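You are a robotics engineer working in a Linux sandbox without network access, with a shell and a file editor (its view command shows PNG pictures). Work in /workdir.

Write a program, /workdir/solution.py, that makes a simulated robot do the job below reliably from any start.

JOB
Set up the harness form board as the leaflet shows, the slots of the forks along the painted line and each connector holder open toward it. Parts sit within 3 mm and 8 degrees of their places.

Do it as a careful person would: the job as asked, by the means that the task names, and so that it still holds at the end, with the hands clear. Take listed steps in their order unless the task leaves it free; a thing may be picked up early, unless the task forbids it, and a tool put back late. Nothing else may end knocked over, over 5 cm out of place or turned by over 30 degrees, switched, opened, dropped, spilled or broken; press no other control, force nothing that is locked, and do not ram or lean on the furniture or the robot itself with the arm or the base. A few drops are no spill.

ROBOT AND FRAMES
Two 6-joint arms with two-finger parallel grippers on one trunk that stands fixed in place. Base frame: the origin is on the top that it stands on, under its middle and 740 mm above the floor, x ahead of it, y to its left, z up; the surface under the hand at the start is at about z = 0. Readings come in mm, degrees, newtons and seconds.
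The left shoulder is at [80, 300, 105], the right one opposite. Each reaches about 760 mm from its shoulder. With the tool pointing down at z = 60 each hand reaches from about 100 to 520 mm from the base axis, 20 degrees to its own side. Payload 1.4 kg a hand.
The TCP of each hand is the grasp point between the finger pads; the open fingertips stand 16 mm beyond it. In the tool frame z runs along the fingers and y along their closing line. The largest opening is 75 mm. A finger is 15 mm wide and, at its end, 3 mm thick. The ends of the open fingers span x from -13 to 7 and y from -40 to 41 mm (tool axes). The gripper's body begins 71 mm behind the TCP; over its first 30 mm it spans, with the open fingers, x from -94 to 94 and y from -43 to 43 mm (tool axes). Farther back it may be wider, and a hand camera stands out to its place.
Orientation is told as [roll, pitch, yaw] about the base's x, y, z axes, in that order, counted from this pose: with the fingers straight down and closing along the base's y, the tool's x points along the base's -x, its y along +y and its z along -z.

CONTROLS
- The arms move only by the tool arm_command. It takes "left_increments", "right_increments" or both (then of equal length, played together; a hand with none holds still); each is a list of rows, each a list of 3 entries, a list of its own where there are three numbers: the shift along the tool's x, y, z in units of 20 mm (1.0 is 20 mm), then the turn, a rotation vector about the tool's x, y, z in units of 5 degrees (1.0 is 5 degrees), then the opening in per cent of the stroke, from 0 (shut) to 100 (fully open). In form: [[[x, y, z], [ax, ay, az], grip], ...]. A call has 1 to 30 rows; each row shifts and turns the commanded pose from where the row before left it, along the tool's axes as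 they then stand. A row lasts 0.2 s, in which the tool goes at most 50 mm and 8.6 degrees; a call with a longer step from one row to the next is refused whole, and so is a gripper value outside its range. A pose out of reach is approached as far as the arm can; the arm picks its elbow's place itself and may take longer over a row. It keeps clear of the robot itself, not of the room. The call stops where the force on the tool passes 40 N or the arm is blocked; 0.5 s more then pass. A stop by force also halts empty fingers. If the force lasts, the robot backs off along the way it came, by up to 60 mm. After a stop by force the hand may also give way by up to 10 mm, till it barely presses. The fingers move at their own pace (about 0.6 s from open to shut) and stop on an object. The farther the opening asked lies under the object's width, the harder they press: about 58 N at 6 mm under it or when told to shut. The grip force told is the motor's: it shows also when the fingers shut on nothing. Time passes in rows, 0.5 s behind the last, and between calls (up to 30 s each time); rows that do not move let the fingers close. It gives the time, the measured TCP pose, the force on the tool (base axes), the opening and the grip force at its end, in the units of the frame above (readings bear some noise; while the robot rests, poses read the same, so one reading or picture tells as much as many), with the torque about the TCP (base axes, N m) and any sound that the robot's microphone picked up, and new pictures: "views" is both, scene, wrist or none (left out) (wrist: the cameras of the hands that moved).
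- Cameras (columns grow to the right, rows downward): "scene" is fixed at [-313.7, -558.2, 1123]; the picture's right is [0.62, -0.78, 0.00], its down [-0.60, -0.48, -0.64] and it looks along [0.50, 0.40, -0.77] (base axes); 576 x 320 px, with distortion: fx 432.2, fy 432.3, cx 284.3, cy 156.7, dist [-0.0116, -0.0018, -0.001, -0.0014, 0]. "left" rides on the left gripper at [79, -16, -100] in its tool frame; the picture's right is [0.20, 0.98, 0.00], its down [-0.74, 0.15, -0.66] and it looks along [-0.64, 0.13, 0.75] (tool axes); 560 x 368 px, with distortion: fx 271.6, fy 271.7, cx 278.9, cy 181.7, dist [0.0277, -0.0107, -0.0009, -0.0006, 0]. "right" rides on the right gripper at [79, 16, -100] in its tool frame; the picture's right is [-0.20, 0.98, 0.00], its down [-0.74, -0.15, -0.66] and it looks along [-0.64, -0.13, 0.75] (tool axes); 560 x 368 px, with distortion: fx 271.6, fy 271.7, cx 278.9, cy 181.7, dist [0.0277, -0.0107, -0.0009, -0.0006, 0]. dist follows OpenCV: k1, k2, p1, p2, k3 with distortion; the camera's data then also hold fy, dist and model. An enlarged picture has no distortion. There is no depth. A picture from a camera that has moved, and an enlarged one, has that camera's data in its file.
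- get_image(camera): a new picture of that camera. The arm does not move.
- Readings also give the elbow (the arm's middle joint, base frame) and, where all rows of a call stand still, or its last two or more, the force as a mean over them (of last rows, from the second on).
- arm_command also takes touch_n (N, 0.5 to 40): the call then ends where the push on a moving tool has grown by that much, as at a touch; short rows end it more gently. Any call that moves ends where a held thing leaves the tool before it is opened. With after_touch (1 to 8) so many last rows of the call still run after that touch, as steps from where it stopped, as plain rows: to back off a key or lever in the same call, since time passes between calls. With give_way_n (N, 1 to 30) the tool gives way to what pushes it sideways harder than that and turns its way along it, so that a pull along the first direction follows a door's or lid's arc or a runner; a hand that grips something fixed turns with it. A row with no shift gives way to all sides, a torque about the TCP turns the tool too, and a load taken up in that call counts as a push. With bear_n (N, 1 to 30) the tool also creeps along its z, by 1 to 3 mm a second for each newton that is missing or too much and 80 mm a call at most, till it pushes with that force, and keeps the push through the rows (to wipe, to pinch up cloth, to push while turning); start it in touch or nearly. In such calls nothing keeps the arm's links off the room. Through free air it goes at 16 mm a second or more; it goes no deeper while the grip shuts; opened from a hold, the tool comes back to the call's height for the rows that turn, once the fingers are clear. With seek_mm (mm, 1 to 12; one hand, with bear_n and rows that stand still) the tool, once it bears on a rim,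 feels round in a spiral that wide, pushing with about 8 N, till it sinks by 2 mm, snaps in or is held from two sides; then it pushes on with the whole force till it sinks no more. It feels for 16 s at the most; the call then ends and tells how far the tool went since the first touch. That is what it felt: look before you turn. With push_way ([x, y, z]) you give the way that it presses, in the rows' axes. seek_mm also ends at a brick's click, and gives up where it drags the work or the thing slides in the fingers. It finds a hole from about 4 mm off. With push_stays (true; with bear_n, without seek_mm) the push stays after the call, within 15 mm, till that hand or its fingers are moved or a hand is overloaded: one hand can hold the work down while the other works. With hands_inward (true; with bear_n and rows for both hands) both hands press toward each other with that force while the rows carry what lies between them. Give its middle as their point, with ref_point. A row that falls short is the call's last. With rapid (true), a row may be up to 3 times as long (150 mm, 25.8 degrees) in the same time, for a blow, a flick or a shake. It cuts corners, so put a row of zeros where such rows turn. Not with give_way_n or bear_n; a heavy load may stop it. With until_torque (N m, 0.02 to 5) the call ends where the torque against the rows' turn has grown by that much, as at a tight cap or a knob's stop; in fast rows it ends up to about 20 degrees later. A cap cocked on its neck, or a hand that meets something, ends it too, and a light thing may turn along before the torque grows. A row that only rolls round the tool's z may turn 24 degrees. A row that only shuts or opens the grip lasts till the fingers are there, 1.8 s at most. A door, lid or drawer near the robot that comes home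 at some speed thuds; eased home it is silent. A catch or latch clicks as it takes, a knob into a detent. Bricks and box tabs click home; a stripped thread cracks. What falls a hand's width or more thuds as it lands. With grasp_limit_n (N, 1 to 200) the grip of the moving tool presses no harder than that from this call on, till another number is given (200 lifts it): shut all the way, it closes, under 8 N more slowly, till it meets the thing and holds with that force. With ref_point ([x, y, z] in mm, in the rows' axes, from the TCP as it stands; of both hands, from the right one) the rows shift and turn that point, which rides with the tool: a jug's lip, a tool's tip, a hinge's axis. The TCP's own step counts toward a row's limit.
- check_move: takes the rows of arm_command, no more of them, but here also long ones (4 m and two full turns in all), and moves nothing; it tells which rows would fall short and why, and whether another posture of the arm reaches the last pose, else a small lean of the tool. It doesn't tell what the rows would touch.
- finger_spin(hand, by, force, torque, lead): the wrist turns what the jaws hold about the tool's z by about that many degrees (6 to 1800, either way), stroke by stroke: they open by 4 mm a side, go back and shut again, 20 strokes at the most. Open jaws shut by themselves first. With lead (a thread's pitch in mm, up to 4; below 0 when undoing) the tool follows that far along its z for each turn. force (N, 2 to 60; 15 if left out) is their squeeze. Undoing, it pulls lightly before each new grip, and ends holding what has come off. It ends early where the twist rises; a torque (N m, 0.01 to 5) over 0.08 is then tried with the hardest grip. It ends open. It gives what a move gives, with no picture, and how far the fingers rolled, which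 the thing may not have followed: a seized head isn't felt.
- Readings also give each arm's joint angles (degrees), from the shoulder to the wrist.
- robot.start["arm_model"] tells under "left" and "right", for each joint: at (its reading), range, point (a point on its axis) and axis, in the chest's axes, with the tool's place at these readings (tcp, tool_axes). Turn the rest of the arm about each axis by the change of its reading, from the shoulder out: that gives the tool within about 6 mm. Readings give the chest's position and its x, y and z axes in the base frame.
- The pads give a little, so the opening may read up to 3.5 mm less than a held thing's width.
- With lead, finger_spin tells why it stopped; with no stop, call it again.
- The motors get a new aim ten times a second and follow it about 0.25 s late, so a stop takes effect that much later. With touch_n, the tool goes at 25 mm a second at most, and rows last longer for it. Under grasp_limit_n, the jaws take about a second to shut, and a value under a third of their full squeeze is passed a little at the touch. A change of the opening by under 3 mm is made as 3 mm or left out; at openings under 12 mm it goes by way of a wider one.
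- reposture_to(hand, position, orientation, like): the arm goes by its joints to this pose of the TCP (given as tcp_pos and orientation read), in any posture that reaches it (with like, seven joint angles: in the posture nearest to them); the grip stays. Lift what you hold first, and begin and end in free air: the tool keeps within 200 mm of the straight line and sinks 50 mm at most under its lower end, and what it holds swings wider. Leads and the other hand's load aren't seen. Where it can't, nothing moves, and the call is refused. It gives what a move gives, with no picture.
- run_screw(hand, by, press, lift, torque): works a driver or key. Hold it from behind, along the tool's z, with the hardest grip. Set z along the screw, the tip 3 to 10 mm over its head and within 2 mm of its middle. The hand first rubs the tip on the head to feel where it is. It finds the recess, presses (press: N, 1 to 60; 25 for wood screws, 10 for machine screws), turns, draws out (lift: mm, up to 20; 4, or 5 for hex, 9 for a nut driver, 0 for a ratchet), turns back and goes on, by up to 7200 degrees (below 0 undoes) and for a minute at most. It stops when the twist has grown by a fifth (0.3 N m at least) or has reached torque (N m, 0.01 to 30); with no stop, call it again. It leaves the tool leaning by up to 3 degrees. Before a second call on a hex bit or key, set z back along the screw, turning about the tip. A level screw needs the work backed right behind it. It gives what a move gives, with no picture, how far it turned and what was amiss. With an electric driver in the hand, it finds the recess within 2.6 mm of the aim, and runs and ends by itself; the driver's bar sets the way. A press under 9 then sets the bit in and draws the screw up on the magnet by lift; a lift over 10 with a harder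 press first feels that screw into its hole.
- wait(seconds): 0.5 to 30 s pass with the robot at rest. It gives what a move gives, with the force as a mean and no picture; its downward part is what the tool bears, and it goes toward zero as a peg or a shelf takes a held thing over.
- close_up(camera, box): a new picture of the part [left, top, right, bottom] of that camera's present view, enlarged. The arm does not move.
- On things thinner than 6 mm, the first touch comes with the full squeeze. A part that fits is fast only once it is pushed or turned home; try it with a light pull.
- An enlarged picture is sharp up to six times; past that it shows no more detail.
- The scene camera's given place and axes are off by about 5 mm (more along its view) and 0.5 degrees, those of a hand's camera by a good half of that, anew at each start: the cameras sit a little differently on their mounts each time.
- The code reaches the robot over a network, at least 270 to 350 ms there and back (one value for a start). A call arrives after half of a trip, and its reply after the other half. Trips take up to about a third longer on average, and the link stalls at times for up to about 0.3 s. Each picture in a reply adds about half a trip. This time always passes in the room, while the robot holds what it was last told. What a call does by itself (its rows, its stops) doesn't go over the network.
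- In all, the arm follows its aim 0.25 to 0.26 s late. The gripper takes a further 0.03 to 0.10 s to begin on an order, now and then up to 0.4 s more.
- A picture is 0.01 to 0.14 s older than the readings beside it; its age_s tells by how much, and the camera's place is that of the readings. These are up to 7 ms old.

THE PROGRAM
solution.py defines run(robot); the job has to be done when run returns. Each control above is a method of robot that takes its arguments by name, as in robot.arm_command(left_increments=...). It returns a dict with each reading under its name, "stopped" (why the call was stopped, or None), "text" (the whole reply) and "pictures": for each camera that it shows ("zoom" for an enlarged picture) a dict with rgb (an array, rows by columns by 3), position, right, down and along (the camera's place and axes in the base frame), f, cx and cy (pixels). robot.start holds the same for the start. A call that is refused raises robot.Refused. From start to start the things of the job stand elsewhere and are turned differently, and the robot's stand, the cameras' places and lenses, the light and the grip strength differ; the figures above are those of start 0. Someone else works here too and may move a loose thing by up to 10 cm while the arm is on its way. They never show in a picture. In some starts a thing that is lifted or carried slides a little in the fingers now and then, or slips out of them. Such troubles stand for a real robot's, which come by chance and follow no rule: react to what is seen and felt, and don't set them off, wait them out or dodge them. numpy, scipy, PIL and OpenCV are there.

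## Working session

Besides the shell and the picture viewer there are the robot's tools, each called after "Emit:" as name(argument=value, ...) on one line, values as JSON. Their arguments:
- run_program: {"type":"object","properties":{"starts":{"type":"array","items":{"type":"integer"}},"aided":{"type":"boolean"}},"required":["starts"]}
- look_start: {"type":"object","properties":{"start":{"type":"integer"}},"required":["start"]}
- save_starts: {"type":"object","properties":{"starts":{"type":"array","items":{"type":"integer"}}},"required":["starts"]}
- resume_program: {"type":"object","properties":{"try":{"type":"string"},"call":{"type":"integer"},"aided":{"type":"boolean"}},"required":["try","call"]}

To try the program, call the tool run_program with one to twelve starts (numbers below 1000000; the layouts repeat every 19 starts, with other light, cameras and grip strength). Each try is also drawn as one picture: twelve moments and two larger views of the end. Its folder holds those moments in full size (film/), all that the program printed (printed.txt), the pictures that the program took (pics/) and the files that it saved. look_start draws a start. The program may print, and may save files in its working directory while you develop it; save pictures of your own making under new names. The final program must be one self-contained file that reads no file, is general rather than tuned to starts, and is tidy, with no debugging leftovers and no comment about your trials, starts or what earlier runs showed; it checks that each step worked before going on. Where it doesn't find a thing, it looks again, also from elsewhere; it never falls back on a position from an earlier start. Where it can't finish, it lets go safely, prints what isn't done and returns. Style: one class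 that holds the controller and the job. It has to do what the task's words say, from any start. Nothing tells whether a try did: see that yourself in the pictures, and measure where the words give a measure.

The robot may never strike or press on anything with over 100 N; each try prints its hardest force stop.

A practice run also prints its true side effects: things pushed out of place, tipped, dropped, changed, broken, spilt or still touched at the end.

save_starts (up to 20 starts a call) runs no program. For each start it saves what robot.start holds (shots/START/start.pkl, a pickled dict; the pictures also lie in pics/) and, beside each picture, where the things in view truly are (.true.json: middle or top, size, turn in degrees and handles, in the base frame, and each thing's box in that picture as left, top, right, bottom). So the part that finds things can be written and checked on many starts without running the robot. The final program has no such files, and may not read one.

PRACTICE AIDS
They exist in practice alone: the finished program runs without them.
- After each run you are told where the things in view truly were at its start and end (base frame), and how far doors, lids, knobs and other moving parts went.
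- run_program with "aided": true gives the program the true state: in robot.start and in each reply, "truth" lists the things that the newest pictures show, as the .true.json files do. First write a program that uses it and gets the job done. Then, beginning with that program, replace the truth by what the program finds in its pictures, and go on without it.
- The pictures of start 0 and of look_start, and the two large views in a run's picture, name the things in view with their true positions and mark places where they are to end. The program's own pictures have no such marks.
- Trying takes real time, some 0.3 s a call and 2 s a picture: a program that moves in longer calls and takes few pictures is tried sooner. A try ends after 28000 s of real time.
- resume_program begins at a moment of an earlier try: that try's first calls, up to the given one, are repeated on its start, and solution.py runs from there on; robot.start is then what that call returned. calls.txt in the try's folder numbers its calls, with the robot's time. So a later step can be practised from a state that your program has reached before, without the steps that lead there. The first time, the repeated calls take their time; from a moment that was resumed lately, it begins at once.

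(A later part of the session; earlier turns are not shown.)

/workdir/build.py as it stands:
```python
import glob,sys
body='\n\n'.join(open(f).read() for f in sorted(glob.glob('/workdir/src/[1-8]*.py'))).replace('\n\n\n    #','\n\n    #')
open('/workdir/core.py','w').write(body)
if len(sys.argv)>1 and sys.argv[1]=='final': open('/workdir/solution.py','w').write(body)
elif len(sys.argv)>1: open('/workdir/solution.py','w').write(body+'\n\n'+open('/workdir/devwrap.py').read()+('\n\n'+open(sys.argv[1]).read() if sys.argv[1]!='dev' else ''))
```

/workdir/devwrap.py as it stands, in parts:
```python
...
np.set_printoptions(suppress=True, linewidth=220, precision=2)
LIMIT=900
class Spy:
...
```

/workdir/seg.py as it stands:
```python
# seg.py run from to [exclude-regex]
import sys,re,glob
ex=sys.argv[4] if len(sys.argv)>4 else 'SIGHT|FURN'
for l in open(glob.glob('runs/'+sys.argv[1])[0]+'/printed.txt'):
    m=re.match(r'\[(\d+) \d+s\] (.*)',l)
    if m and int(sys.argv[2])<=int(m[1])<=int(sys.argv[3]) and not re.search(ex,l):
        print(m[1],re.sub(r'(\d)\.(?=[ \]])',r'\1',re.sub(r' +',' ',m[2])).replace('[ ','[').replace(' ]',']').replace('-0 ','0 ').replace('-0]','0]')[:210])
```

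Emit:
run_program(starts=[5016,5017,5018,5019,5020,5021,5022,5023,5024,5025])

```text
start 5016: the program ran to its end; ended at 591 s after 367 calls; force stops 0; side effects: none; picture: runs/025_start5016/film.png
truly, at the start (base frame, mm): routing fork middle [324.0, 457.0, 31.0], turned -38.0 degrees; routing fork middle [575.0, 318.0, 31.0], turned 122.0 degrees; routing fork middle [362.0, -346.0, 31.0], turned 161.0 degrees; routing fork middle [182.0, -157.0, 31.0], turned 178.0 degrees; corner post middle [486.0, 377.0, 31.0], turned 143.0 degrees; corner post middle [294.0, 254.0, 31.0], turned -144.0 degrees; corner post middle [553.0, -262.0, 31.0], turned -25.0 degrees; red connector holder middle [454.0, 234.0, 22.0], turned -72.0 degrees; green connector holder middle [111.0, 30.0, 22.0], turned -19.0 degrees; black connector holder middle [451.0, -361.0, 22.0], turned -101.0 degrees; peg block middle [349.0, 338.0, 11.0], turned -91.0 degrees; peg block middle [335.0, -252.0, 11.0], turned -91.0 degrees; orange fuse middle [319.0, -482.0, 25.0], turned -91.0 degrees; green fuse middle [269.0, -480.0, 25.0], turned -91.0 degrees; red fuse middle [318.0, -522.0, 25.0], turned -91.0 degrees; yellow fuse middle [219.0, -479.0, 25.0], turned -91.0 degrees
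truly, at the end (base frame, mm): routing fork middle [324.0, 122.0, 36.0], turned -92.0 degrees; routing fork middle [322.0, 43.0, 36.0], turned 89.0 degrees; routing fork middle [252.0, 45.0, 36.0], turned -91.0 degrees; routing fork middle [250.0, -33.0, 36.0], turned -92.0 degrees; corner post middle [320.0, -35.0, 36.0], turned 88.0 degrees; corner post middle [254.0, 123.0, 36.0], turned 179.0 degrees; corner post middle [390.0, -37.0, 36.0], turned -2.0 degrees; red connector holder middle [325.0, 200.0, 27.0], turned -91.0 degrees; green connector holder middle [388.0, -114.0, 27.0], turned 89.0 degrees; black connector holder middle [248.0, -111.0, 27.0], turned 89.0 degrees; peg block middle [335.0, -252.0, 11.0], turned -91.0 degrees; peg block middle [349.0, 338.0, 11.0], turned -91.0 degrees; green fuse middle [269.0, -480.0, 25.0], turned -91.0 degrees; yellow fuse middle [219.0, -479.0, 25.0], turned -91.0 degrees; orange fuse middle [319.0, -482.0, 25.0], turned -91.0 degrees; green fuse middle [268.0, -520.0, 25.0], turned -91.0 degrees

start 5017: the program ran to its end; ended at 720 s after 455 calls; force stops 1, the hardest at 40 N; side effects: none; picture: runs/025_start5017/film.png
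truly, at the start (base frame, mm): routing fork middle [471.0, 348.0, 31.0], turned -135.0 degrees; routing fork middle [494.0, 548.0, 31.0], turned 115.0 degrees; routing fork middle [192.0, -165.0, 31.0], turned 177.0 degrees; routing fork middle [312.0, 9.0, 25.0], turned 179.0 degrees; corner post middle [432.0, 437.0, 31.0], turned 12.0 degrees; corner post middle [452.0, 638.0, 31.0], turned 3.0 degrees; corner post middle [496.0, -17.0, 31.0], turned 112.0 degrees; red connector holder middle [134.0, 504.0, 22.0], turned 104.0 degrees; green connector holder middle [324.0, -152.0, 22.0], turned -112.0 degrees; black connector holder middle [89.0, 104.0, 22.0], turned 155.0 degrees; orange fuse middle [303.0, -283.0, 25.0], turned -92.0 degrees; red fuse middle [302.0, -323.0, 25.0], turned -92.0 degrees; blue fuse middle [301.0, -363.0, 25.0], turned -92.0 degrees; green fuse middle [253.0, -282.0, 25.0], turned -92.0 degrees; green fuse middle [252.0, -322.0, 25.0], turned -92.0 degrees; orange fuse middle [251.0, -362.0, 25.0], turned -92.0 degrees
truly, at the end (base frame, mm): routing fork middle [237.0, 244.0, 36.0], turned 88.0 degrees; routing fork middle [309.0, 319.0, 36.0], turned 88.0 degrees; routing fork middle [235.0, 166.0, 36.0], turned -91.0 degrees; routing fork middle [307.0, 241.0, 36.0], turned -92.0 degrees; corner post middle [305.0, 164.0, 36.0], turned -1.0 degrees; corner post middle [239.0, 321.0, 36.0], turned -1.0 degrees; corner post middle [375.0, 162.0, 36.0], turned 89.0 degrees; red connector holder middle [311.0, 398.0, 27.0], turned -92.0 degrees; green connector holder middle [373.0, 84.0, 27.0], turned 89.0 degrees; black connector holder middle [233.0, 87.0, 27.0], turned 88.0 degrees; green fuse middle [252.0, -322.0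, 25.0], turned -92.0 degrees; green fuse middle [253.0, -282.0, 25.0], turned -92.0 degrees; red fuse middle [302.0, -323.0, 25.0], turned -92.0 degrees; orange fuse middle [303.0, -283.0, 25.0], turned -92.0 degrees; yellow fuse middle [202.0, -321.0, 25.0], turned -92.0 degrees; orange fuse middle [251.0, -362.0, 25.0], turned -92.0 degrees

start 5018: the program ran to its end; ended at 694 s after 447 calls; force stops 0; side effects: none; picture: runs/025_start5018/film.png
truly, at the start (base frame, mm): routing fork middle [259.0, 253.0, 31.0], turned 146.0 degrees; routing fork middle [515.0, 378.0, 31.0], turned -132.0 degrees; routing fork middle [112.0, -153.0, 31.0], turned 178.0 degrees; routing fork middle [247.0, -356.0, 31.0], turned -97.0 degrees; corner post middle [479.0, 143.0, 11.0], turned 95.0 degrees; corner post middle [467.0, 364.0, 31.0], turned -26.0 degrees; corner post middle [152.0, -88.0, 31.0], turned 69.0 degrees; red connector holder middle [160.0, 284.0, 22.0], turned 7.0 degrees; green connector holder middle [187.0, -155.0, 16.0], turned 155.0 degrees; black connector holder middle [494.0, -90.0, 22.0], turned 167.0 degrees; peg block middle [372.0, -255.0, 11.0], turned -84.0 degrees; peg block middle [309.0, 332.0, 11.0], turned -84.0 degrees; orange fuse middle [387.0, -485.0, 25.0], turned -84.0 degrees; green fuse middle [337.0, -490.0, 25.0], turned -84.0 degrees; yellow fuse middle [288.0, -495.0, 25.0], turned -84.0 degrees; red fuse middle [391.0, -524.0, 25.0], turned -84.0 degrees
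truly, at the end (base frame, mm): routing fork middle [251.0, 29.0, 36.0], turned 97.0 degrees; routing fork middle [312.0, 114.0, 36.0], turned 95.0 degrees; routing fork middle [321.0, 36.0, 36.0], turned -83.0 degrees; routing fork middle [259.0, -49.0, 36.0], turned 97.0 degrees; corner post middle [243.0, 106.0, 36.0], turned 8.0 degrees; corner post middle [399.0, -33.0, 36.0], turned -84.0 degrees; corner post middle [329.0, -41.0, 36.0], turned 96.0 degrees; red connector holder middle [304.0, 192.0, 27.0], turned -85.0 degrees; green connector holder middle [407.0, -111.0, 27.0], turned 96.0 degrees; black connector holder middle [267.0, -126.0, 27.0], turned 96.0 degrees; peg block middle [309.0, 332.0, 11.0], turned -84.0 degrees; peg block middle [372.0, -255.0, 11.0], turned -84.0 degrees; yellow fuse middle [288.0, -495.0, 25.0], turned -84.0 degrees; green fuse middle [337.0, -490.0, 25.0], turned -84.0 degrees; orange fuse middle [387.0, -485.0, 25.0], turned -84.0 degrees; yellow fuse middle [292.0, -535.0, 25.0], turned -84.0 degrees

start 5019: the program ran to its end; ended at 783 s after 486 calls; force stops 0; side effects: none; picture: runs/025_start5019/film.png
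truly, at the start (base frame, mm): routing fork middle [380.0, 656.0, 31.0], turned -180.0 degrees; routing fork middle [160.0, 666.0, 31.0], turned 123.0 degrees; routing fork middle [540.0, 60.0, 8.0], turned 171.0 degrees; routing fork middle [215.0, 77.0, 31.0], turned 82.0 degrees; corner post middle [190.0, 438.0, 31.0], turned -173.0 degrees; corner post middle [471.0, 837.0, 31.0], turned -105.0 degrees; corner post middle [202.0, 232.0, 31.0], turned 66.0 degrees; red connector holder middle [68.0, 629.0, 22.0], turned 141.0 degrees; green connector holder middle [460.0, 323.0, 22.0], turned -83.0 degrees; black connector holder middle [149.0, 253.0, 22.0], turned -176.0 degrees; fuse box cover middle [368.0, -323.0, 31.0], turned -91.0 degrees; blue fuse middle [312.0, -157.0, 25.0], turned -91.0 degrees; fuse box leaflet middle [602.0, -329.0, 133.0], turned -91.0 degrees; fuse box middle [233.0, -320.0, 15.0], turned -91.0 degrees; peg block middle [393.0, 117.0, 11.0], turned -112.0 degrees; orange fuse middle [262.0, -156.0, 25.0], turned -91.0 degrees
truly, at the end (base frame, mm): routing fork middle [317.0, 526.0, 36.0], turned -92.0 degrees; routing fork middle [245.0, 449.0, 36.0], turned 88.0 degrees; routing fork middle [315.0, 448.0, 36.0], turned 88.0 degrees; routing fork middle [244.0, 371.0, 36.0], turned -91.0 degrees; corner post middle [314.0, 370.0, 36.0], turned 178.0 degrees; corner post middle [384.0, 369.0, 36.0], turned -180.0 degrees; corner post middle [247.0, 528.0, 36.0], turned 177.0 degrees; red connector holder middle [319.0, 604.0, 27.0], turned -91.0 degrees; green connector holder middle [381.0, 291.0, 27.0], turned 89.0 degrees; black connector holder middle [241.0, 294.0, 27.0], turned 88.0 degrees; fuse box middle [233.0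, -320.0, 15.0], turned -91.0 degrees; fuse box cover middle [368.0, -323.0, 31.0], turned -91.0 degrees; black relay middle [254.0, -496.0, 27.0], turned -91.0 degrees; red fuse middle [313.0, -117.0, 25.0], turned -91.0 degrees; fuse block middle [263.0, -116.0, 10.0], turned -91.0 degrees; green fuse middle [263.0, -76.0, 25.0], turned -91.0 degrees

start 5020: the program ran to its end; ended at 760 s after 465 calls; force stops 0; side effects: none; picture: runs/025_start5020/film.png
truly, at the start (base frame, mm): routing fork middle [478.0, 256.0, 8.0], turned -179.0 degrees; routing fork middle [85.0, -20.0, 31.0], turned 55.0 degrees; routing fork middle [339.0, -461.0, 31.0], turned -166.0 degrees; routing fork middle [418.0, -462.0, 31.0], turned -15.0 degrees; corner post middle [449.0, 295.0, 31.0], turned -144.0 degrees; corner post middle [519.0, -280.0, 31.0], turned 95.0 degrees; red connector holder middle [283.0, 174.0, 15.0], turned 166.0 degrees; green connector holder middle [375.0, -269.0, 15.0], turned -50.0 degrees; black connector holder middle [184.0, -241.0, 22.0], turned 73.0 degrees; peg block middle [353.0, -351.0, 11.0], turned -87.0 degrees; peg block middle [318.0, 271.0, 11.0], turned -85.0 degrees; orange fuse middle [354.0, -581.0, 25.0], turned -87.0 degrees; green fuse middle [304.0, -583.0, 25.0], turned -87.0 degrees; form board leaflet middle [573.0, -13.0, 133.0], turned -82.0 degrees; yellow fuse middle [254.0, -586.0, 25.0], turned -87.0 degrees; red fuse middle [356.0, -621.0, 25.0], turned -87.0 degrees
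truly, at the end (base frame, mm): routing fork middle [315.0, 21.0, 36.0], turned -87.0 degrees; routing fork middle [252.0, -139.0, 36.0], turned 93.0 degrees; routing fork middle [318.0, -57.0, 36.0], turned -87.0 degrees; routing fork middle [248.0, -61.0, 36.0], turned 93.0 degrees; corner post middle [245.0, 17.0, 36.0], turned 180.0 degrees; corner post middle [322.0, -135.0, 36.0], turned 93.0 degrees; corner post middle [392.0, -132.0, 36.0], turned 92.0 degrees; red connector holder middle [311.0, 99.0, 27.0], turned -87.0 degrees; green connector holder middle [396.0, -209.0, 27.0], turned 93.0 degrees; black connector holder middle [256.0, -217.0, 27.0], turned 93.0 degrees; peg block middle [318.0, 271.0, 11.0], turned -85.0 degrees; peg block middle [353.0, -351.0, 11.0], turned -87.0 degrees; yellow fuse middle [254.0, -586.0, 25.0], turned -87.0 degrees; green fuse middle [304.0, -583.0, 25.0], turned -87.0 degrees; orange fuse middle [354.0, -581.0, 25.0], turned -87.0 degrees; yellow fuse middle [256.0, -626.0, 25.0], turned -87.0 degrees

start 5021: the program ran to its end; ended at 1018 s after 627 calls; force stops 0; side effects: none; picture: runs/025_start5021/film.png
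truly, at the start (base frame, mm): routing fork middle [128.0, 712.0, 31.0], turned 128.0 degrees; routing fork middle [85.0, 549.0, 31.0], turned -104.0 degrees; routing fork middle [125.0, 36.0, 31.0], turned -97.0 degrees; routing fork middle [145.0, 283.0, 31.0], turned -169.0 degrees; corner post middle [510.0, 649.0, 31.0], turned 87.0 degrees; corner post middle [180.0, 232.0, 31.0], turned -97.0 degrees; red connector holder middle [169.0, 524.0, 22.0], turned 28.0 degrees; green connector holder middle [394.0, 128.0, 22.0], turned -54.0 degrees; black connector holder middle [221.0, -71.0, 22.0], turned 14.0 degrees; fuse box cover middle [388.0, -422.0, 31.0], turned -90.0 degrees; form board leaflet middle [563.0, 376.0, 133.0], turned -85.0 degrees; fuse block middle [277.0, -218.0, 10.0], turned -90.0 degrees; green fuse middle [276.0, -178.0, 25.0], turned -90.0 degrees; yellow fuse middle [226.0, -178.0, 25.0], turned -90.0 degrees; fuse box leaflet middle [622.0, -420.0, 133.0], turned -90.0 degrees; peg block middle [335.0, 53.0, 11.0], turned -90.0 degrees
truly, at the end (base frame, mm): routing fork middle [242.0, 347.0, 36.0], turned 91.0 degrees; routing fork middle [242.0, 269.0, 36.0], turned 90.0 degrees; routing fork middle [312.0, 348.0, 36.0], turned -90.0 degrees; routing fork middle [145.0, 283.0, 31.0], turned -169.0 degrees; corner post middle [167.0, 417.0, 11.0], turned 102.0 degrees; corner post middle [383.0, 270.0, 36.0], turned 89.0 degrees; corner post middle [241.0, 425.0, 36.0], turned -91.0 degrees; red connector holder middle [310.0, 504.0, 27.0], turned -90.0 degrees; green connector holder middle [383.0, 193.0, 27.0], turned 90.0 degrees; black connector holder middle [243.0, 191.0, 27.0], turned 90.0 degrees; green fuse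 middle [277.0, -218.0, 25.0], turned -90.0 degrees; red fuse middle [327.0, -217.0, 25.0], turned -90.0 degrees; yellow fuse middle [226.0, -178.0, 25.0], turned -90.0 degrees; green fuse middle [276.0, -178.0, 25.0], turned -90.0 degrees; fuse block middle [277.0, -218.0, 10.0], turned -90.0 degrees; orange fuse middle [326.0, -177.0, 25.0], turned -90.0 degrees
Not done: 1 yellow post(s) not set
Not done: 1 blue fork(s) not set

start 5022: the program ran to its end; ended at 668 s after 424 calls; force stops 0; side effects: none; picture: runs/025_start5022/film.png
truly, at the start (base frame, mm): routing fork middle [133.0, 227.0, 31.0], turned -68.0 degrees; routing fork middle [444.0, 437.0, 8.0], turned 94.0 degrees; routing fork middle [553.0, -279.0, 31.0], turned -102.0 degrees; routing fork middle [510.0, -162.0, 8.0], turned -12.0 degrees; corner post middle [260.0, 248.0, 31.0], turned 90.0 degrees; corner post middle [524.0, 296.0, 31.0], turned -38.0 degrees; corner post middle [490.0, -206.0, 31.0], turned 100.0 degrees; red connector holder middle [229.0, 421.0, 22.0], turned -136.0 degrees; green connector holder middle [190.0, 78.0, 22.0], turned -13.0 degrees; black connector holder middle [351.0, -224.0, 19.0], turned 17.0 degrees; peg block middle [386.0, 315.0, 11.0], turned -91.0 degrees; peg block middle [363.0, -293.0, 11.0], turned -90.0 degrees; orange fuse middle [354.0, -523.0, 25.0], turned -90.0 degrees; green fuse middle [304.0, -523.0, 25.0], turned -90.0 degrees; yellow fuse middle [254.0, -523.0, 25.0], turned -90.0 degrees; red fuse middle [354.0, -563.0, 25.0], turned -90.0 degrees
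truly, at the end (base frame, mm): routing fork middle [273.0, 2.0, 36.0], turned 90.0 degrees; routing fork middle [344.0, 80.0, 36.0], turned 90.0 degrees; routing fork middle [273.0, -76.0, 36.0], turned 90.0 degrees; routing fork middle [344.0, 2.0, 36.0], turned -90.0 degrees; corner post middle [273.0, 80.0, 36.0], turned 88.0 degrees; corner post middle [343.0, -76.0, 36.0], turned -91.0 degrees; corner post middle [413.0, -76.0, 36.0], turned 87.0 degrees; red connector holder middle [343.0, 158.0, 27.0], turned -90.0 degrees; green connector holder middle [413.0, -154.0, 27.0], turned 90.0 degrees; black connector holder middle [273.0, -154.0, 27.0], turned 90.0 degrees; peg block middle [363.0, -293.0, 11.0], turned -90.0 degrees; peg block middle [386.0, 315.0, 11.0], turned -91.0 degrees; yellow fuse middle [254.0, -523.0, 25.0], turned -90.0 degrees; green fuse middle [304.0, -523.0, 25.0], turned -90.0 degrees; orange fuse middle [354.0, -523.0, 25.0], turned -90.0 degrees; yellow fuse middle [254.0, -563.0, 25.0], turned -90.0 degrees

start 5023: the program ran to its end; ended at 695 s after 469 calls; force stops 0; side effects: none; picture: runs/025_start5023/film.png
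truly, at the start (base frame, mm): routing fork middle [549.0, 170.0, 31.0], turned 93.0 degrees; routing fork middle [475.0, -34.0, 31.0], turned 19.0 degrees; routing fork middle [252.0, -584.0, 31.0], turned 130.0 degrees; routing fork middle [456.0, -174.0, 13.0], turned 69.0 degrees; corner post middle [478.0, 43.0, 31.0], turned 148.0 degrees; corner post middle [516.0, -180.0, 11.0], turned 90.0 degrees; corner post middle [442.0, -303.0, 31.0], turned -157.0 degrees; red connector holder middle [83.0, 114.0, 22.0], turned -179.0 degrees; green connector holder middle [564.0, -421.0, 22.0], turned 6.0 degrees; black connector holder middle [468.0, -500.0, 22.0], turned 65.0 degrees; peg block middle [343.0, -432.0, 11.0], turned -88.0 degrees; peg block middle [326.0, 157.0, 11.0], turned -88.0 degrees; form board leaflet middle [645.0, -107.0, 133.0], turned -88.0 degrees; green fuse middle [290.0, -664.0, 25.0], turned -88.0 degrees; yellow fuse middle [240.0, -666.0, 25.0], turned -88.0 degrees; red fuse middle [341.0, -703.0, 25.0], turned -88.0 degrees
truly, at the end (base frame, mm): routing fork middle [312.0, -61.0, 36.0], turned 92.0 degrees; routing fork middle [245.0, -140.0, 36.0], turned 94.0 degrees; routing fork middle [247.0, -218.0, 36.0], turned -88.0 degrees; routing fork middle [314.0, -138.0, 36.0], turned 92.0 degrees; corner post middle [387.0, -214.0, 36.0], turned 92.0 degrees; corner post middle [242.0, -62.0, 36.0], turned 2.0 degrees; corner post middle [317.0, -216.0, 36.0], turned -178.0 degrees; red connector holder middle [310.0, 18.0, 27.0], turned -89.0 degrees; green connector holder middle [389.0, -292.0, 27.0], turned 92.0 degrees; black connector holder middle [249.0, -296.0, 27.0], turned 91.0 degrees; peg block middle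 [343.0, -432.0, 11.0], turned -88.0 degrees; peg block middle [326.0, 157.0, 11.0], turned -88.0 degrees

start 5024: the program ran to its end; ended at 773 s after 468 calls; force stops 0; side effects: none; picture: runs/025_start5024/film.png
truly, at the start (base frame, mm): routing fork middle [346.0, 185.0, 31.0], turned 96.0 degrees; routing fork middle [475.0, 135.0, 31.0], turned 38.0 degrees; routing fork middle [85.0, 16.0, 8.0], turned 43.0 degrees; routing fork middle [453.0, -252.0, 31.0], turned -69.0 degrees; corner post middle [106.0, 137.0, 31.0], turned -139.0 degrees; corner post middle [488.0, 307.0, 31.0], turned -4.0 degrees; corner post middle [229.0, -253.0, 31.0], turned -107.0 degrees; red connector holder middle [172.0, 40.0, 15.0], turned -73.0 degrees; green connector holder middle [143.0, -163.0, 22.0], turned 118.0 degrees; black connector holder middle [443.0, -91.0, 22.0], turned 125.0 degrees; peg block middle [350.0, 272.0, 11.0], turned -93.0 degrees; peg block middle [321.0, -317.0, 11.0], turned -93.0 degrees; orange fuse middle [299.0, -546.0, 25.0], turned -93.0 degrees; green fuse middle [249.0, -544.0, 25.0], turned -93.0 degrees; red fuse middle [297.0, -586.0, 25.0], turned -93.0 degrees; yellow fuse middle [199.0, -541.0, 25.0], turned -93.0 degrees
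truly, at the end (base frame, mm): routing fork middle [245.0, -18.0, 36.0], turned 87.0 degrees; routing fork middle [315.0, -21.0, 36.0], turned -94.0 degrees; routing fork middle [319.0, 57.0, 36.0], turned -93.0 degrees; routing fork middle [242.0, -96.0, 36.0], turned 87.0 degrees; corner post middle [312.0, -99.0, 36.0], turned 178.0 degrees; corner post middle [249.0, 60.0, 36.0], turned -5.0 degrees; corner post middle [381.0, -102.0, 36.0], turned -93.0 degrees; green connector holder middle [378.0, -181.0, 27.0], turned 87.0 degrees; black connector holder middle [238.0, -174.0, 27.0], turned 87.0 degrees; peg block middle [321.0, -317.0, 11.0], turned -93.0 degrees; peg block middle [350.0, 272.0, 11.0], turned -93.0 degrees; green fuse middle [249.0, -544.0, 25.0], turned -93.0 degrees; yellow fuse middle [199.0, -541.0, 25.0], turned -93.0 degrees; orange fuse middle [299.0, -546.0, 25.0], turned -93.0 degrees; green fuse middle [247.0, -584.0, 25.0], turned -93.0 degrees; yellow fuse middle [197.0, -581.0, 25.0], turned -93.0 degrees

start 5025: the program ran to its end; ended at 1732 s after 1195 calls; force stops 0; side effects: none; picture: runs/025_start5025/film.png
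truly, at the start (base frame, mm): routing fork middle [476.0, 218.0, 31.0], turned 60.0 degrees; routing fork middle [546.0, 255.0, 31.0], turned -158.0 degrees; routing fork middle [491.0, -256.0, 31.0], turned 148.0 degrees; routing fork middle [479.0, -179.0, 8.0], turned -1.0 degrees; corner post middle [122.0, 144.0, 31.0], turned 103.0 degrees; corner post middle [478.0, 347.0, 31.0], turned -43.0 degrees; corner post middle [445.0, -9.0, 31.0], turned 115.0 degrees; red connector holder middle [206.0, 300.0, 22.0], turned 12.0 degrees; black connector holder middle [457.0, -309.0, 22.0], turned 118.0 degrees; peg block middle [369.0, 260.0, 11.0], turned -95.0 degrees; peg block middle [313.0, -327.0, 11.0], turned -95.0 degrees; orange fuse middle [281.0, -555.0, 25.0], turned -95.0 degrees; green fuse middle [231.0, -550.0, 25.0], turned -95.0 degrees; red fuse middle [277.0, -595.0, 25.0], turned -95.0 degrees; yellow fuse middle [181.0, -546.0, 25.0], turned -95.0 degrees; green fuse middle [227.0, -590.0, 25.0], turned -95.0 degrees
truly, at the end (base frame, mm): routing fork middle [244.0, -103.0, 36.0], turned -96.0 degrees; routing fork middle [321.0, -32.0, 36.0], turned 84.0 degrees; routing fork middle [329.0, 46.0, 36.0], turned -95.0 degrees; routing fork middle [251.0, -25.0, 36.0], turned 85.0 degrees; corner post middle [259.0, 52.0, 36.0], turned 175.0 degrees; corner post middle [314.0, -109.0, 36.0], turned -96.0 degrees; corner post middle [383.0, -116.0, 36.0], turned 85.0 degrees; red connector holder middle [336.0, 124.0, 27.0], turned -95.0 degrees; green connector holder middle [376.0, -193.0, 27.0], turned 84.0 degrees; black connector holder middle [236.0, -180.0, 27.0], turned 84.0 degrees; peg block middle [313.0, -327.0, 11.0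], turned -95.0 degrees; peg block middle [369.0, 260.0, 11.0], turned -95.0 degrees; green fuse middle [231.0, -550.0, 25.0], turned -95.0 degrees; yellow fuse middle [181.0, -546.0, 25.0], turned -95.0 degrees; orange fuse middle [281.0, -555.0, 25.0], turned -95.0 degrees; green fuse middle [227.0, -590.0, 25.0], turned -95.0 degrees
```

View /workdir/runs/025_start5021/film.png

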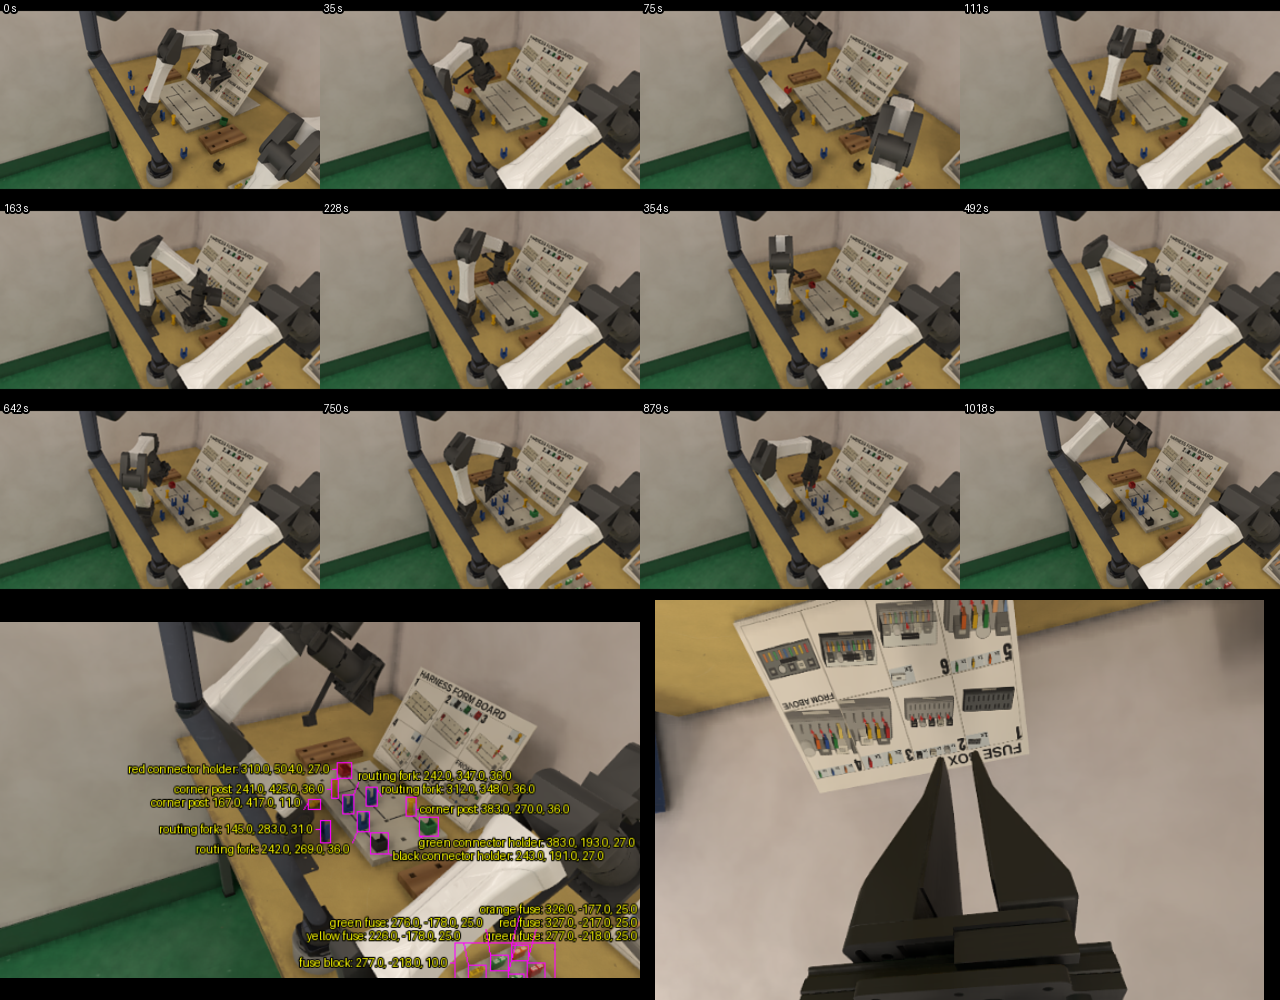

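```bash
cd /workdir; cp solution.py sol_025.py; for d in runs/025_*; do echo $d $(ls $d/pics | wc -l) "$(cat $d/printed.txt | tr '\n' '|' | cut -c1-400)"; done; df -h /workdir | tail -1; du -sh runs
```

```text
runs/025_start5016 258 
runs/025_start5017 314 
runs/025_start5018 298 
runs/025_start5019 332 
runs/025_start5020 308 
runs/025_start5021 424 Not done: 1 yellow post(s) not set|Not done: 1 blue fork(s) not set|
runs/025_start5022 290 
runs/025_start5023 310 
runs/025_start5024 318 
runs/025_start5025 762 
/dev/vda        252G  5.9G   76G   8% /
4.5G	runs
```

```bash
cd /workdir && sed -i 's/^LIMIT=900/LIMIT=1300/' devwrap.py && python build.py dev
```

```text
(no output)
```

Emit:
run_program(starts=[5021,5025,5017], aided=true)

```text
start 5021: the program ran to its end; ended at 1145 s after 683 calls; force stops 0; side effects: none; picture: runs/026_start5021/film.png
truly, at the start (base frame, mm): routing fork middle [128.0, 712.0, 31.0], turned 128.0 degrees; routing fork middle [85.0, 549.0, 31.0], turned -104.0 degrees; routing fork middle [125.0, 36.0, 31.0], turned -97.0 degrees; routing fork middle [145.0, 283.0, 31.0], turned -169.0 degrees; corner post middle [510.0, 649.0, 31.0], turned 87.0 degrees; corner post middle [180.0, 232.0, 31.0], turned -97.0 degrees; red connector holder middle [169.0, 524.0, 22.0], turned 28.0 degrees; green connector holder middle [394.0, 128.0, 22.0], turned -54.0 degrees; black connector holder middle [221.0, -71.0, 22.0], turned 14.0 degrees; fuse box cover middle [388.0, -422.0, 31.0], turned -90.0 degrees; form board leaflet middle [563.0, 376.0, 133.0], turned -85.0 degrees; fuse block middle [277.0, -218.0, 10.0], turned -90.0 degrees; green fuse middle [276.0, -178.0, 25.0], turned -90.0 degrees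; yellow fuse middle [226.0, -178.0, 25.0], turned -90.0 degrees; fuse box leaflet middle [622.0, -420.0, 133.0], turned -90.0 degrees; peg block middle [335.0, 53.0, 11.0], turned -90.0 degrees
truly, at the end (base frame, mm): routing fork middle [242.0, 347.0, 36.0], turned 90.0 degrees; routing fork middle [312.0, 426.0, 36.0], turned -90.0 degrees; routing fork middle [312.0, 348.0, 36.0], turned -90.0 degrees; routing fork middle [145.0, 283.0, 31.0], turned -169.0 degrees; corner post middle [167.0, 417.0, 11.0], turned 102.0 degrees; corner post middle [383.0, 270.0, 36.0], turned 88.0 degrees; corner post middle [241.0, 425.0, 36.0], turned -90.0 degrees; red connector holder middle [311.0, 504.0, 27.0], turned -90.0 degrees; green connector holder middle [383.0, 192.0, 27.0], turned 91.0 degrees; black connector holder middle [244.0, 191.0, 27.0], turned 90.0 degrees; green fuse middle [277.0, -218.0, 25.0], turned -90.0 degrees; red fuse middle [327.0, -217.0, 25.0], turned -90.0 degrees; yellow fuse middle [226.0, -178.0, 25.0], turned -90.0 degrees; green fuse middle [276.0, -178.0, 25.0], turned -90.0 degrees; fuse block middle [277.0, -218.0, 10.0], turned -90.0 degrees; orange fuse middle [326.0, -177.0, 25.0], turned -90.0 degrees










































































































































































































































































































































































































































































































































































































































































































































































































































































































































































































































































































































































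





































































































































































































































































































































































































































































































































































































































































































































































































































































































































































































































































































































































































































































































































































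calls 683 pics 224 sim 1145s real 798s (robot 626s)

start 5025: the program ran to its end; ended at 871 s after 552 calls; force stops 0; side effects: none; picture: runs/026_start5025/film.png
truly, at the start (base frame, mm): routing fork middle [476.0, 218.0, 31.0], turned 60.0 degrees; routing fork middle [546.0, 255.0, 31.0], turned -158.0 degrees; routing fork middle [491.0, -256.0, 31.0], turned 148.0 degrees; routing fork middle [479.0, -179.0, 8.0], turned -1.0 degrees; corner post middle [122.0, 144.0, 31.0], turned 103.0 degrees; corner post middle [478.0, 347.0, 31.0], turned -43.0 degrees; corner post middle [445.0, -9.0, 31.0], turned 115.0 degrees; red connector holder middle [206.0, 300.0, 22.0], turned 12.0 degrees; black connector holder middle [457.0, -309.0, 22.0], turned 118.0 degrees; peg block middle [369.0, 260.0, 11.0], turned -95.0 degrees; peg block middle [313.0, -327.0, 11.0], turned -95.0 degrees; orange fuse middle [281.0, -555.0, 25.0], turned -95.0 degrees; green fuse middle [231.0, -550.0, 25.0], turned -95.0 degrees; red fuse middle [277.0, -595.0, 25.0], turned -95.0 degrees; yellow fuse middle [181.0, -546.0, 25.0], turned -95.0 degrees; green fuse middle [227.0, -590.0, 25.0], turned -95.0 degrees
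truly, at the end (base frame, mm): routing fork middle [329.0, 46.0, 36.0], turned -95.0 degrees; routing fork middle [252.0, -25.0, 36.0], turned 84.0 degrees; routing fork middle [244.0, -103.0, 36.0], turned -95.0 degrees; routing fork middle [321.0, -32.0, 36.0], turned 84.0 degrees; corner post middle [314.0, -109.0, 36.0], turned 84.0 degrees; corner post middle [259.0, 52.0, 36.0], turned -96.0 degrees; corner post middle [383.0, -116.0, 36.0], turned 84.0 degrees; red connector holder middle [336.0, 124.0, 27.0], turned -96.0 degrees; green connector holder middle [376.0, -194.0, 27.0], turned 85.0 degrees; black connector holder middle [236.0, -181.0, 27.0], turned 84.0 degrees; peg block middle [369.0, 260.0, 11.0], turned -95.0 degrees; peg block middle [313.0, -327.0, 11.0], turned -95.0 degrees; green fuse middle [231.0, -550.0, 25.0], turned -95.0 degrees; yellow fuse middle [181.0, -546.0, 25.0], turned -95.0 degrees; orange fuse middle [281.0, -555.0, 25.0], turned -95.0 degrees; green fuse middle [227.0, -590.0, 25.0], turned -95.0 degrees














































































































































































































































































































































































































































































































































































































































































































































































































































































































































































































































































































































































































































































































































































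


































































































































































































































































































































































































































































































































































































































































































































































































































































































































































































































































































































































calls 552 pics 185 sim 871s real 661s (robot 535s)

start 5017: the program ran to its end; ended at 1706 s after 1301 calls; force stops 0; side effects: none; picture: runs/026_start5017/film.png
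truly, at the start (base frame, mm): routing fork middle [471.0, 348.0, 31.0], turned -135.0 degrees; routing fork middle [494.0, 548.0, 31.0], turned 115.0 degrees; routing fork middle [192.0, -165.0, 31.0], turned 177.0 degrees; routing fork middle [312.0, 9.0, 25.0], turned 179.0 degrees; corner post middle [432.0, 437.0, 31.0], turned 12.0 degrees; corner post middle [452.0, 638.0, 31.0], turned 3.0 degrees; corner post middle [496.0, -17.0, 31.0], turned 112.0 degrees; red connector holder middle [134.0, 504.0, 22.0], turned 104.0 degrees; green connector holder middle [324.0, -152.0, 22.0], turned -112.0 degrees; black connector holder middle [89.0, 104.0, 22.0], turned 155.0 degrees; orange fuse middle [303.0, -283.0, 25.0], turned -92.0 degrees; red fuse middle [302.0, -323.0, 25.0], turned -92.0 degrees; blue fuse middle [301.0, -363.0, 25.0], turned -92.0 degrees; green fuse middle [253.0, -282.0, 25.0], turned -92.0 degrees; green fuse middle [252.0, -322.0, 25.0], turned -92.0 degrees; orange fuse middle [251.0, -362.0, 25.0], turned -92.0 degrees
truly, at the end (base frame, mm): routing fork middle [471.0, 348.0, 31.0], turned -135.0 degrees; routing fork middle [494.0, 548.0, 31.0], turned 115.0 degrees; routing fork middle [192.0, -165.0, 31.0], turned 177.0 degrees; routing fork middle [312.0, 9.0, 25.0], turned 179.0 degrees; corner post middle [375.0, 162.0, 36.0], turned -91.0 degrees; corner post middle [496.0, -17.0, 31.0], turned 112.0 degrees; red connector holder middle [311.0, 398.0, 27.0], turned -92.0 degrees; black connector holder middle [233.0, 88.0, 27.0], turned 88.0 degrees; peg block middle [319.0, -54.0, 11.0], turned -92.0 degrees; form board leaflet middle [609.0, 256.0, 133.0], turned -95.0 degrees; green fuse middle [252.0, -322.0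, 25.0], turned -92.0 degrees; green fuse middle [253.0, -282.0, 25.0], turned -92.0 degrees; red fuse middle [302.0, -323.0, 25.0], turned -92.0 degrees; yellow fuse middle [202.0, -321.0, 25.0], turned -92.0 degrees; orange fuse middle [303.0, -283.0, 25.0], turned -92.0 degrees; yellow fuse middle [203.0, -281.0, 25.0], turned -92.0 degrees






































































































































































































































































































































































































































































































































































































































































































































































































































































































































































































































































































































































































































































































































































































































































































































































































































































































































































































































































































































































































































































































































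







































































































































































































































































































































































































calls 1301 pics 610 sim 1705s real 1369s (robot 966s)
```

```bash
cd /workdir && python seg.py 026_start5017 0 200 'glide|SIGHT|FURN' | cut -c1-200 | head -110
```

```text
18 BLOB left black [-215 -143 21] False
18 BLOB left green [27 -389 21] False
18 BLOB left yellow [115 201 22] True
19 ID yellow at [118.4 199.3 32] tilt 1.0 yaw -169.5 | err [-2 -0.2 1] dtilt 1.0 dyaw -3.5 doubt 0.15 lead 0.00 0 dist 296 0.4s
19 BLOB left blue [11 -245 24] False
23 BLOB left green [35 -417 22] False
23 BLOB left blue [21 -260 21] False
26 BLOB left green [30 -404 22] False
26 BLOB left blue [14 -241 24] False
26 BLOB left blue [-104 -413 21] False
37 BLOB right black [-216 -140 22] True
38 ID black at [-213.2 -145.3 22.5] tilt 0.3 yaw 156.5 | err [1 -1.9 0.5] dtilt 0.3 dyaw -0.0 doubt 0.10 lead 0.25 0 dist 468 0.4s
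38 BLOB right yellow [142 475 18] False
38 BLOB right blue [10 -225 22] True
39 ID blue at [10.2 -226 22.8] tilt 45.7 yaw 0.5 up [0 0.72 0.7] | err [-1.1 6.3 -2.2] dtilt 3.7 doubt 0.44 lead 0.25 0 dist 328 1.5s
42 BLOB right yellow [133 425 21] False
45 BLOB right green [27 -397 22] False
45 BLOB right yellow [139 416 23] False
45 BLOB right blue [-105 -414 22] True
46 ID blue at [-104.7 -411.3 29.3] tilt 2.9 yaw -1.4 | err [-0.8 -1.8 -1.7] dtilt 2.9 dyaw 0.1 doubt 0.30 lead 0.25 0 dist 281 0.3s
46 INSPECT [27 -397 22] 0
49 BLOB right green [32 -389 22] True
50 ID green at [26.2 -392.3 21.9] tilt 0.2 yaw -110.1 | err [-1.5 0.7 -0.1] dtilt 0.2 dyaw 0.3 doubt 0.14 lead 0.25 0 dist 225 0.3s
50 BLOB right yellow [189 -255 23] True
51 ID yellow at [193.4 -252.5 30] tilt 2.9 yaw 22.4 | err [-2.5 0.8 -1] dtilt 2.9 dyaw -1.2 doubt 0.23 lead 0.03 0 dist 390 0.4s
51 INSPECT [139 416 23] 0
56 BLOB left yellow [141 407 22] True
57 ID yellow at [131.7 401.5 28.1] tilt 1.1 yaw 7.6 | err [-2.4 1.3 -2.9] dtilt 1.1 dyaw 3.1 doubt 0.31 lead 0.05 0 dist 225 0.4s
57 BLOB left blue [188 311 22] True
58 ID blue at [176.6 313.3 28.1] tilt 0.4 yaw -63.4 | err [-2 1.9 -2.9] dtilt 0.4 dyaw 0.0 doubt 0.28 lead 0.25 0 dist 244 0.3s
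61 BLOB left red [-179 255 22] True
62 ID red at [-180.6 258.5 23.2] tilt 0.4 yaw 106.0 | err [-0.6 0.8 1.2] dtilt 0.4 dyaw 0.4 doubt 0.14 lead 0.25 0 dist 335 0.4s
80 BLOB left blue [162 111 21] True
81 ID blue at [161.1 110.5 30.2] tilt 0.3 yaw 45.7 | err [0.1 -0.4 -0.8] dtilt 0.3 dyaw -0.9 doubt 0.30 lead 0.25 0 dist 353 0.3s
81 NEXT black 0.3s ('black at [-214.6 -143.5 21.3] tilt 0.0 yaw 156.5 | err [-0.4 -0.1 -0.7] dtilt 0.0 dyaw -0.0', array([-70., -156]))
81 PLAN black 0.3s 36 ['left lean 0 close 180 tip [0 0 22] -> [-70 -156 5] up']
85 ID black at [-215.7 -143.1 23.2] tilt 0.5 yaw 156.1 | err [-1.5 0.3 1.2] dtilt 0.5 dyaw -0.4 doubt 0.21 lead 0.25 0 dist 192 0.4s
85 PLAN black 0.3s 33 ['left lean 0 close 180 tip [0 0 22] -> [-70 -156 5] up']
91 FINGERS 0 -> 29.2 53.4 F [-1.3 2.7 0.8]
92 TAKE None ['left']
96 HELD black change [-0.2 0.2 1.6 0.1 0 0] doubt 0.34 lead 0.25 0 0.2s black at [-70.3 -155.6 59.5] tilt 0.3 yaw 89.9 | err [-0.5 -0.2 0.5] dtilt 0.3 dyaw 0.4
99 PRESS (7,) {'rows': 10} -> 4.8 moved [-0.19 0.23 -18.33] [0 -0.1 0] F [0.6 -3.7 9.5]
101 HELD black change [-0.2 -0.1 0.1 0 0.4 0] doubt 0.33 lead 0.25 0 0.2s black at [-70.2 -155.6 27.1] tilt 0.2 yaw 90.0 | err [-0.3 -0.1 0.1] dtilt 0.2 dyaw 0.4
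101 INSERT True ['left']
102 FINGERS 50.0 -> 50.4 0.1 F [-1.3 0.4 2.9]
104 RELEASE None []
106 ID black at [-70.4 -155 27.7] tilt 0.4 yaw 89.6 | err [-0.6 0.5 0.7] dtilt 0.4 dyaw 0.1 doubt 0.31 lead 0.25 0 dist 190 0.4s
106 NEXT green 0.2s ('green at [26.7 -392.1 21.3] tilt 0.0 yaw -110.1 | err [-1 0.9 -0.7] dtilt 0.0 dyaw 0.3', array([70., -156]))
106 PLAN green 0.2s 69 ['right lean 20 close 90 tip [0 -2 22] -> [70 -156 5] up']
112 ID green at [26.5 -392.9 22.4] tilt 3.0 yaw -110.0 | err [-1.1 0 0.4] dtilt 3.0 dyaw 0.4 doubt 0.22 lead 0.25 0 dist 192 0.4s
112 PLAN green 0.2s 67 ['right lean 20 close 90 tip [0 -2 22] -> [70 -156 5] up']
118 FINGERS 0 -> 31.3 52.7 F [1.9 0 -0.4]
119 TAKE None ['right']
124 HELD green change [0.1 -0.8 2.2 -1.5 0 -0.1] doubt 0.34 lead 0.25 0 0.2s green at [65.8 -157.5 60.5] tilt 0.7 yaw 90.2 | err [-0.5 -0.7 -0.5] dtilt -0.3 dyaw -0.3
124 PLAN green 0.2s 91 ['right lean 18 close 90 tip [0 -1 20] -> [-70 -78 5] up']
128 HELD green change [0 0 0 0 0 0] doubt 0.33 lead 0.25 0 0.2s green at [-73 -75.6 56.1] tilt 0.3 yaw 90.6 | err [0 -0.1 -0.9] dtilt -0.7 dyaw 0.1
133 PRESS (7,) {'rows': 10} -> 3.8 moved [0.41 0.96 -18.47] [0.1 -1.4 -0.2] F [-0.4 4.6 7.6]
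135 HELD green change [-0.1 0 0.2 0.2 0 -0.1] doubt 0.34 lead 0.25 0 0.3s green at [-69.6 -77.7 26.3] tilt 1.3 yaw 89.6 | err [0.3 -0.2 -0.7] dtilt 1.3 dyaw 0.0
135 INSERT True ['right']
136 FINGERS 52.0 -> 51.8 0.0 F [-3.1 2.5 7.4]
138 RELEASE None []
140 ID green at [-69.5 -77.7 26.9] tilt 1.0 yaw 89.8 | err [0.5 -0.2 -0.1] dtilt 1.0 dyaw 0.3 doubt 0.24 lead 0.25 0 dist 174 0.6s
140 NEXT green 0.3s ('green at [-70 -78 26.5] tilt 0.0 yaw 90.0 | err [-0.1 -0.5 -0.5] dtilt 0.0 dyaw 0.4', array([70., -156]))
140 PLAN green 0.2s 38 ['left lean 0 close 180 tip [0 0 22] -> [70 -156 5] up']
147 ID green at [-69.3 -77.6 26.7] tilt 1.2 yaw 90.2 | err [0.7 -0.1 -0.3] dtilt 1.2 dyaw 0.6 doubt 0.20 lead 0.25 0 dist 191 0.5s
147 PLAN green 0.3s 35 ['left lean 0 close 180 tip [0 0 22] -> [70 -156 5] up']
153 FINGERS 0 -> 29.5 52.8 F [-0.7 -0.7 0.3]
154 TAKE None ['left']
158 HELD green change [1 0.1 1.6 -0.1 -0.1 -0.1] doubt 0.28 lead 0.25 0 0.2s green at [68.5 -154.9 59.5] tilt 0.4 yaw 90.0 | err [-0.8 0.8 -0.5] dtilt -0.6 dyaw -0.5
161 PRESS (7,) {'rows': 10} -> 4.9 moved [-0.2 0.5 -18] [0 -0.3 -0.3] F [-6.2 4 4.1]
163 HELD green change [-0.2 0 0.1 -0.1 0.2 -0.1] doubt 0.30 lead 0.25 0 0.2s green at [69.7 -155.4 26.4] tilt 0.4 yaw 89.6 | err [-0.5 0.3 -0.6] dtilt -1.6 dyaw 0.1
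163 INSERT True ['left']
164 FINGERS 50.0 -> 50.4 0.1 F [-0.8 1 1.5]
166 RELEASE None []
168 ID green at [69.1 -155.1 27.3] tilt 0.5 yaw 89.6 | err [-1.2 0.6 0.3] dtilt 0.5 dyaw 0.1 doubt 0.14 lead 0.25 0 dist 190 0.4s
168 NEXT red 0.2s ('red at [-180.4 257.9 21.3] tilt 0.0 yaw 106.0 | err [-0.3 0.3 -0.7] dtilt 0.0 dyaw 0.4', array([0., 156]))
168 PLAN red 0.1s 37 ['left lean 0 close 0 tip [0 0 22] -> [0 156 5] up']
172 ID red at [-179.4 258 21.8] tilt 0.7 yaw 105.3 | err [0.6 0.3 -0.2] dtilt 0.7 dyaw -0.2 doubt 0.09 lead 0.25 0 dist 193 0.4s
172 PLAN red 0.2s 35 ['left lean 0 close 0 tip [0 0 22] -> [0 156 5] up']
178 FINGERS 0 -> 29.2 52.9 F [-2.8 -3.3 -0.1]
179 TAKE None ['left']
184 HELD red change [-0.5 -0.1 0.8 -0.2 0.7 0] doubt 0.16 lead 0.25 0 0.2s red at [-1.4 154.5 59.4] tilt 0.6 yaw -89.8 | err [-0.2 0 0.4] dtilt -0.4 dyaw -0.3
188 PRESS (7,) {'rows': 10} -> 5.1 moved [-0.38 0.66 -17.2] [0.3 -0.2 -0.2] F [1.3 -0.6 6.3]
190 HELD red change [-0.1 0 0.1 0 0.4 0] doubt 0.25 lead 0.25 0 0.4s red at [-0.2 156.3 27.2] tilt 0.7 yaw -90.4 | err [0.1 -0.2 0.2] dtilt -0.3 dyaw 0.1
190 INSERT True ['left']
191 FINGERS 50.0 -> 50.4 0.0 F [-0.6 -0.7 2.5]
193 RELEASE None []
195 ID red at [-0.4 156.2 26.5] tilt 0.8 yaw -90.6 | err [-0.1 -0.3 -0.5] dtilt 0.8 dyaw -0.1 doubt 0.10 lead 0.25 0 dist 192 0.4s
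195 NEXT yellow 2.6s ('yellow at [119.2 198.7 30.2] tilt 0.0 yaw -169.5 | err [-0.5 -0.1 -0.8] dtilt 0.0 dyaw -3.1', array([0., -78]))
195 PLAN yellow 0.3s 35 ['left lean -20 close 150 tip [-3 2 48] -> [0 -78 5] up']
199 ID yellow at [118.9 198.4 29.9] tilt 0.9 yaw -75.7 | err [-0.7 -0.4 -1.1] dtilt 0.9 dyaw 0.8 doubt 0.17 lead 0.06 0 dist 198 0.4s
199 PLAN yellow 0.3s 34 ['left lean -20 close 60 tip [2 3 48] -> [0 -78 5] up']
```

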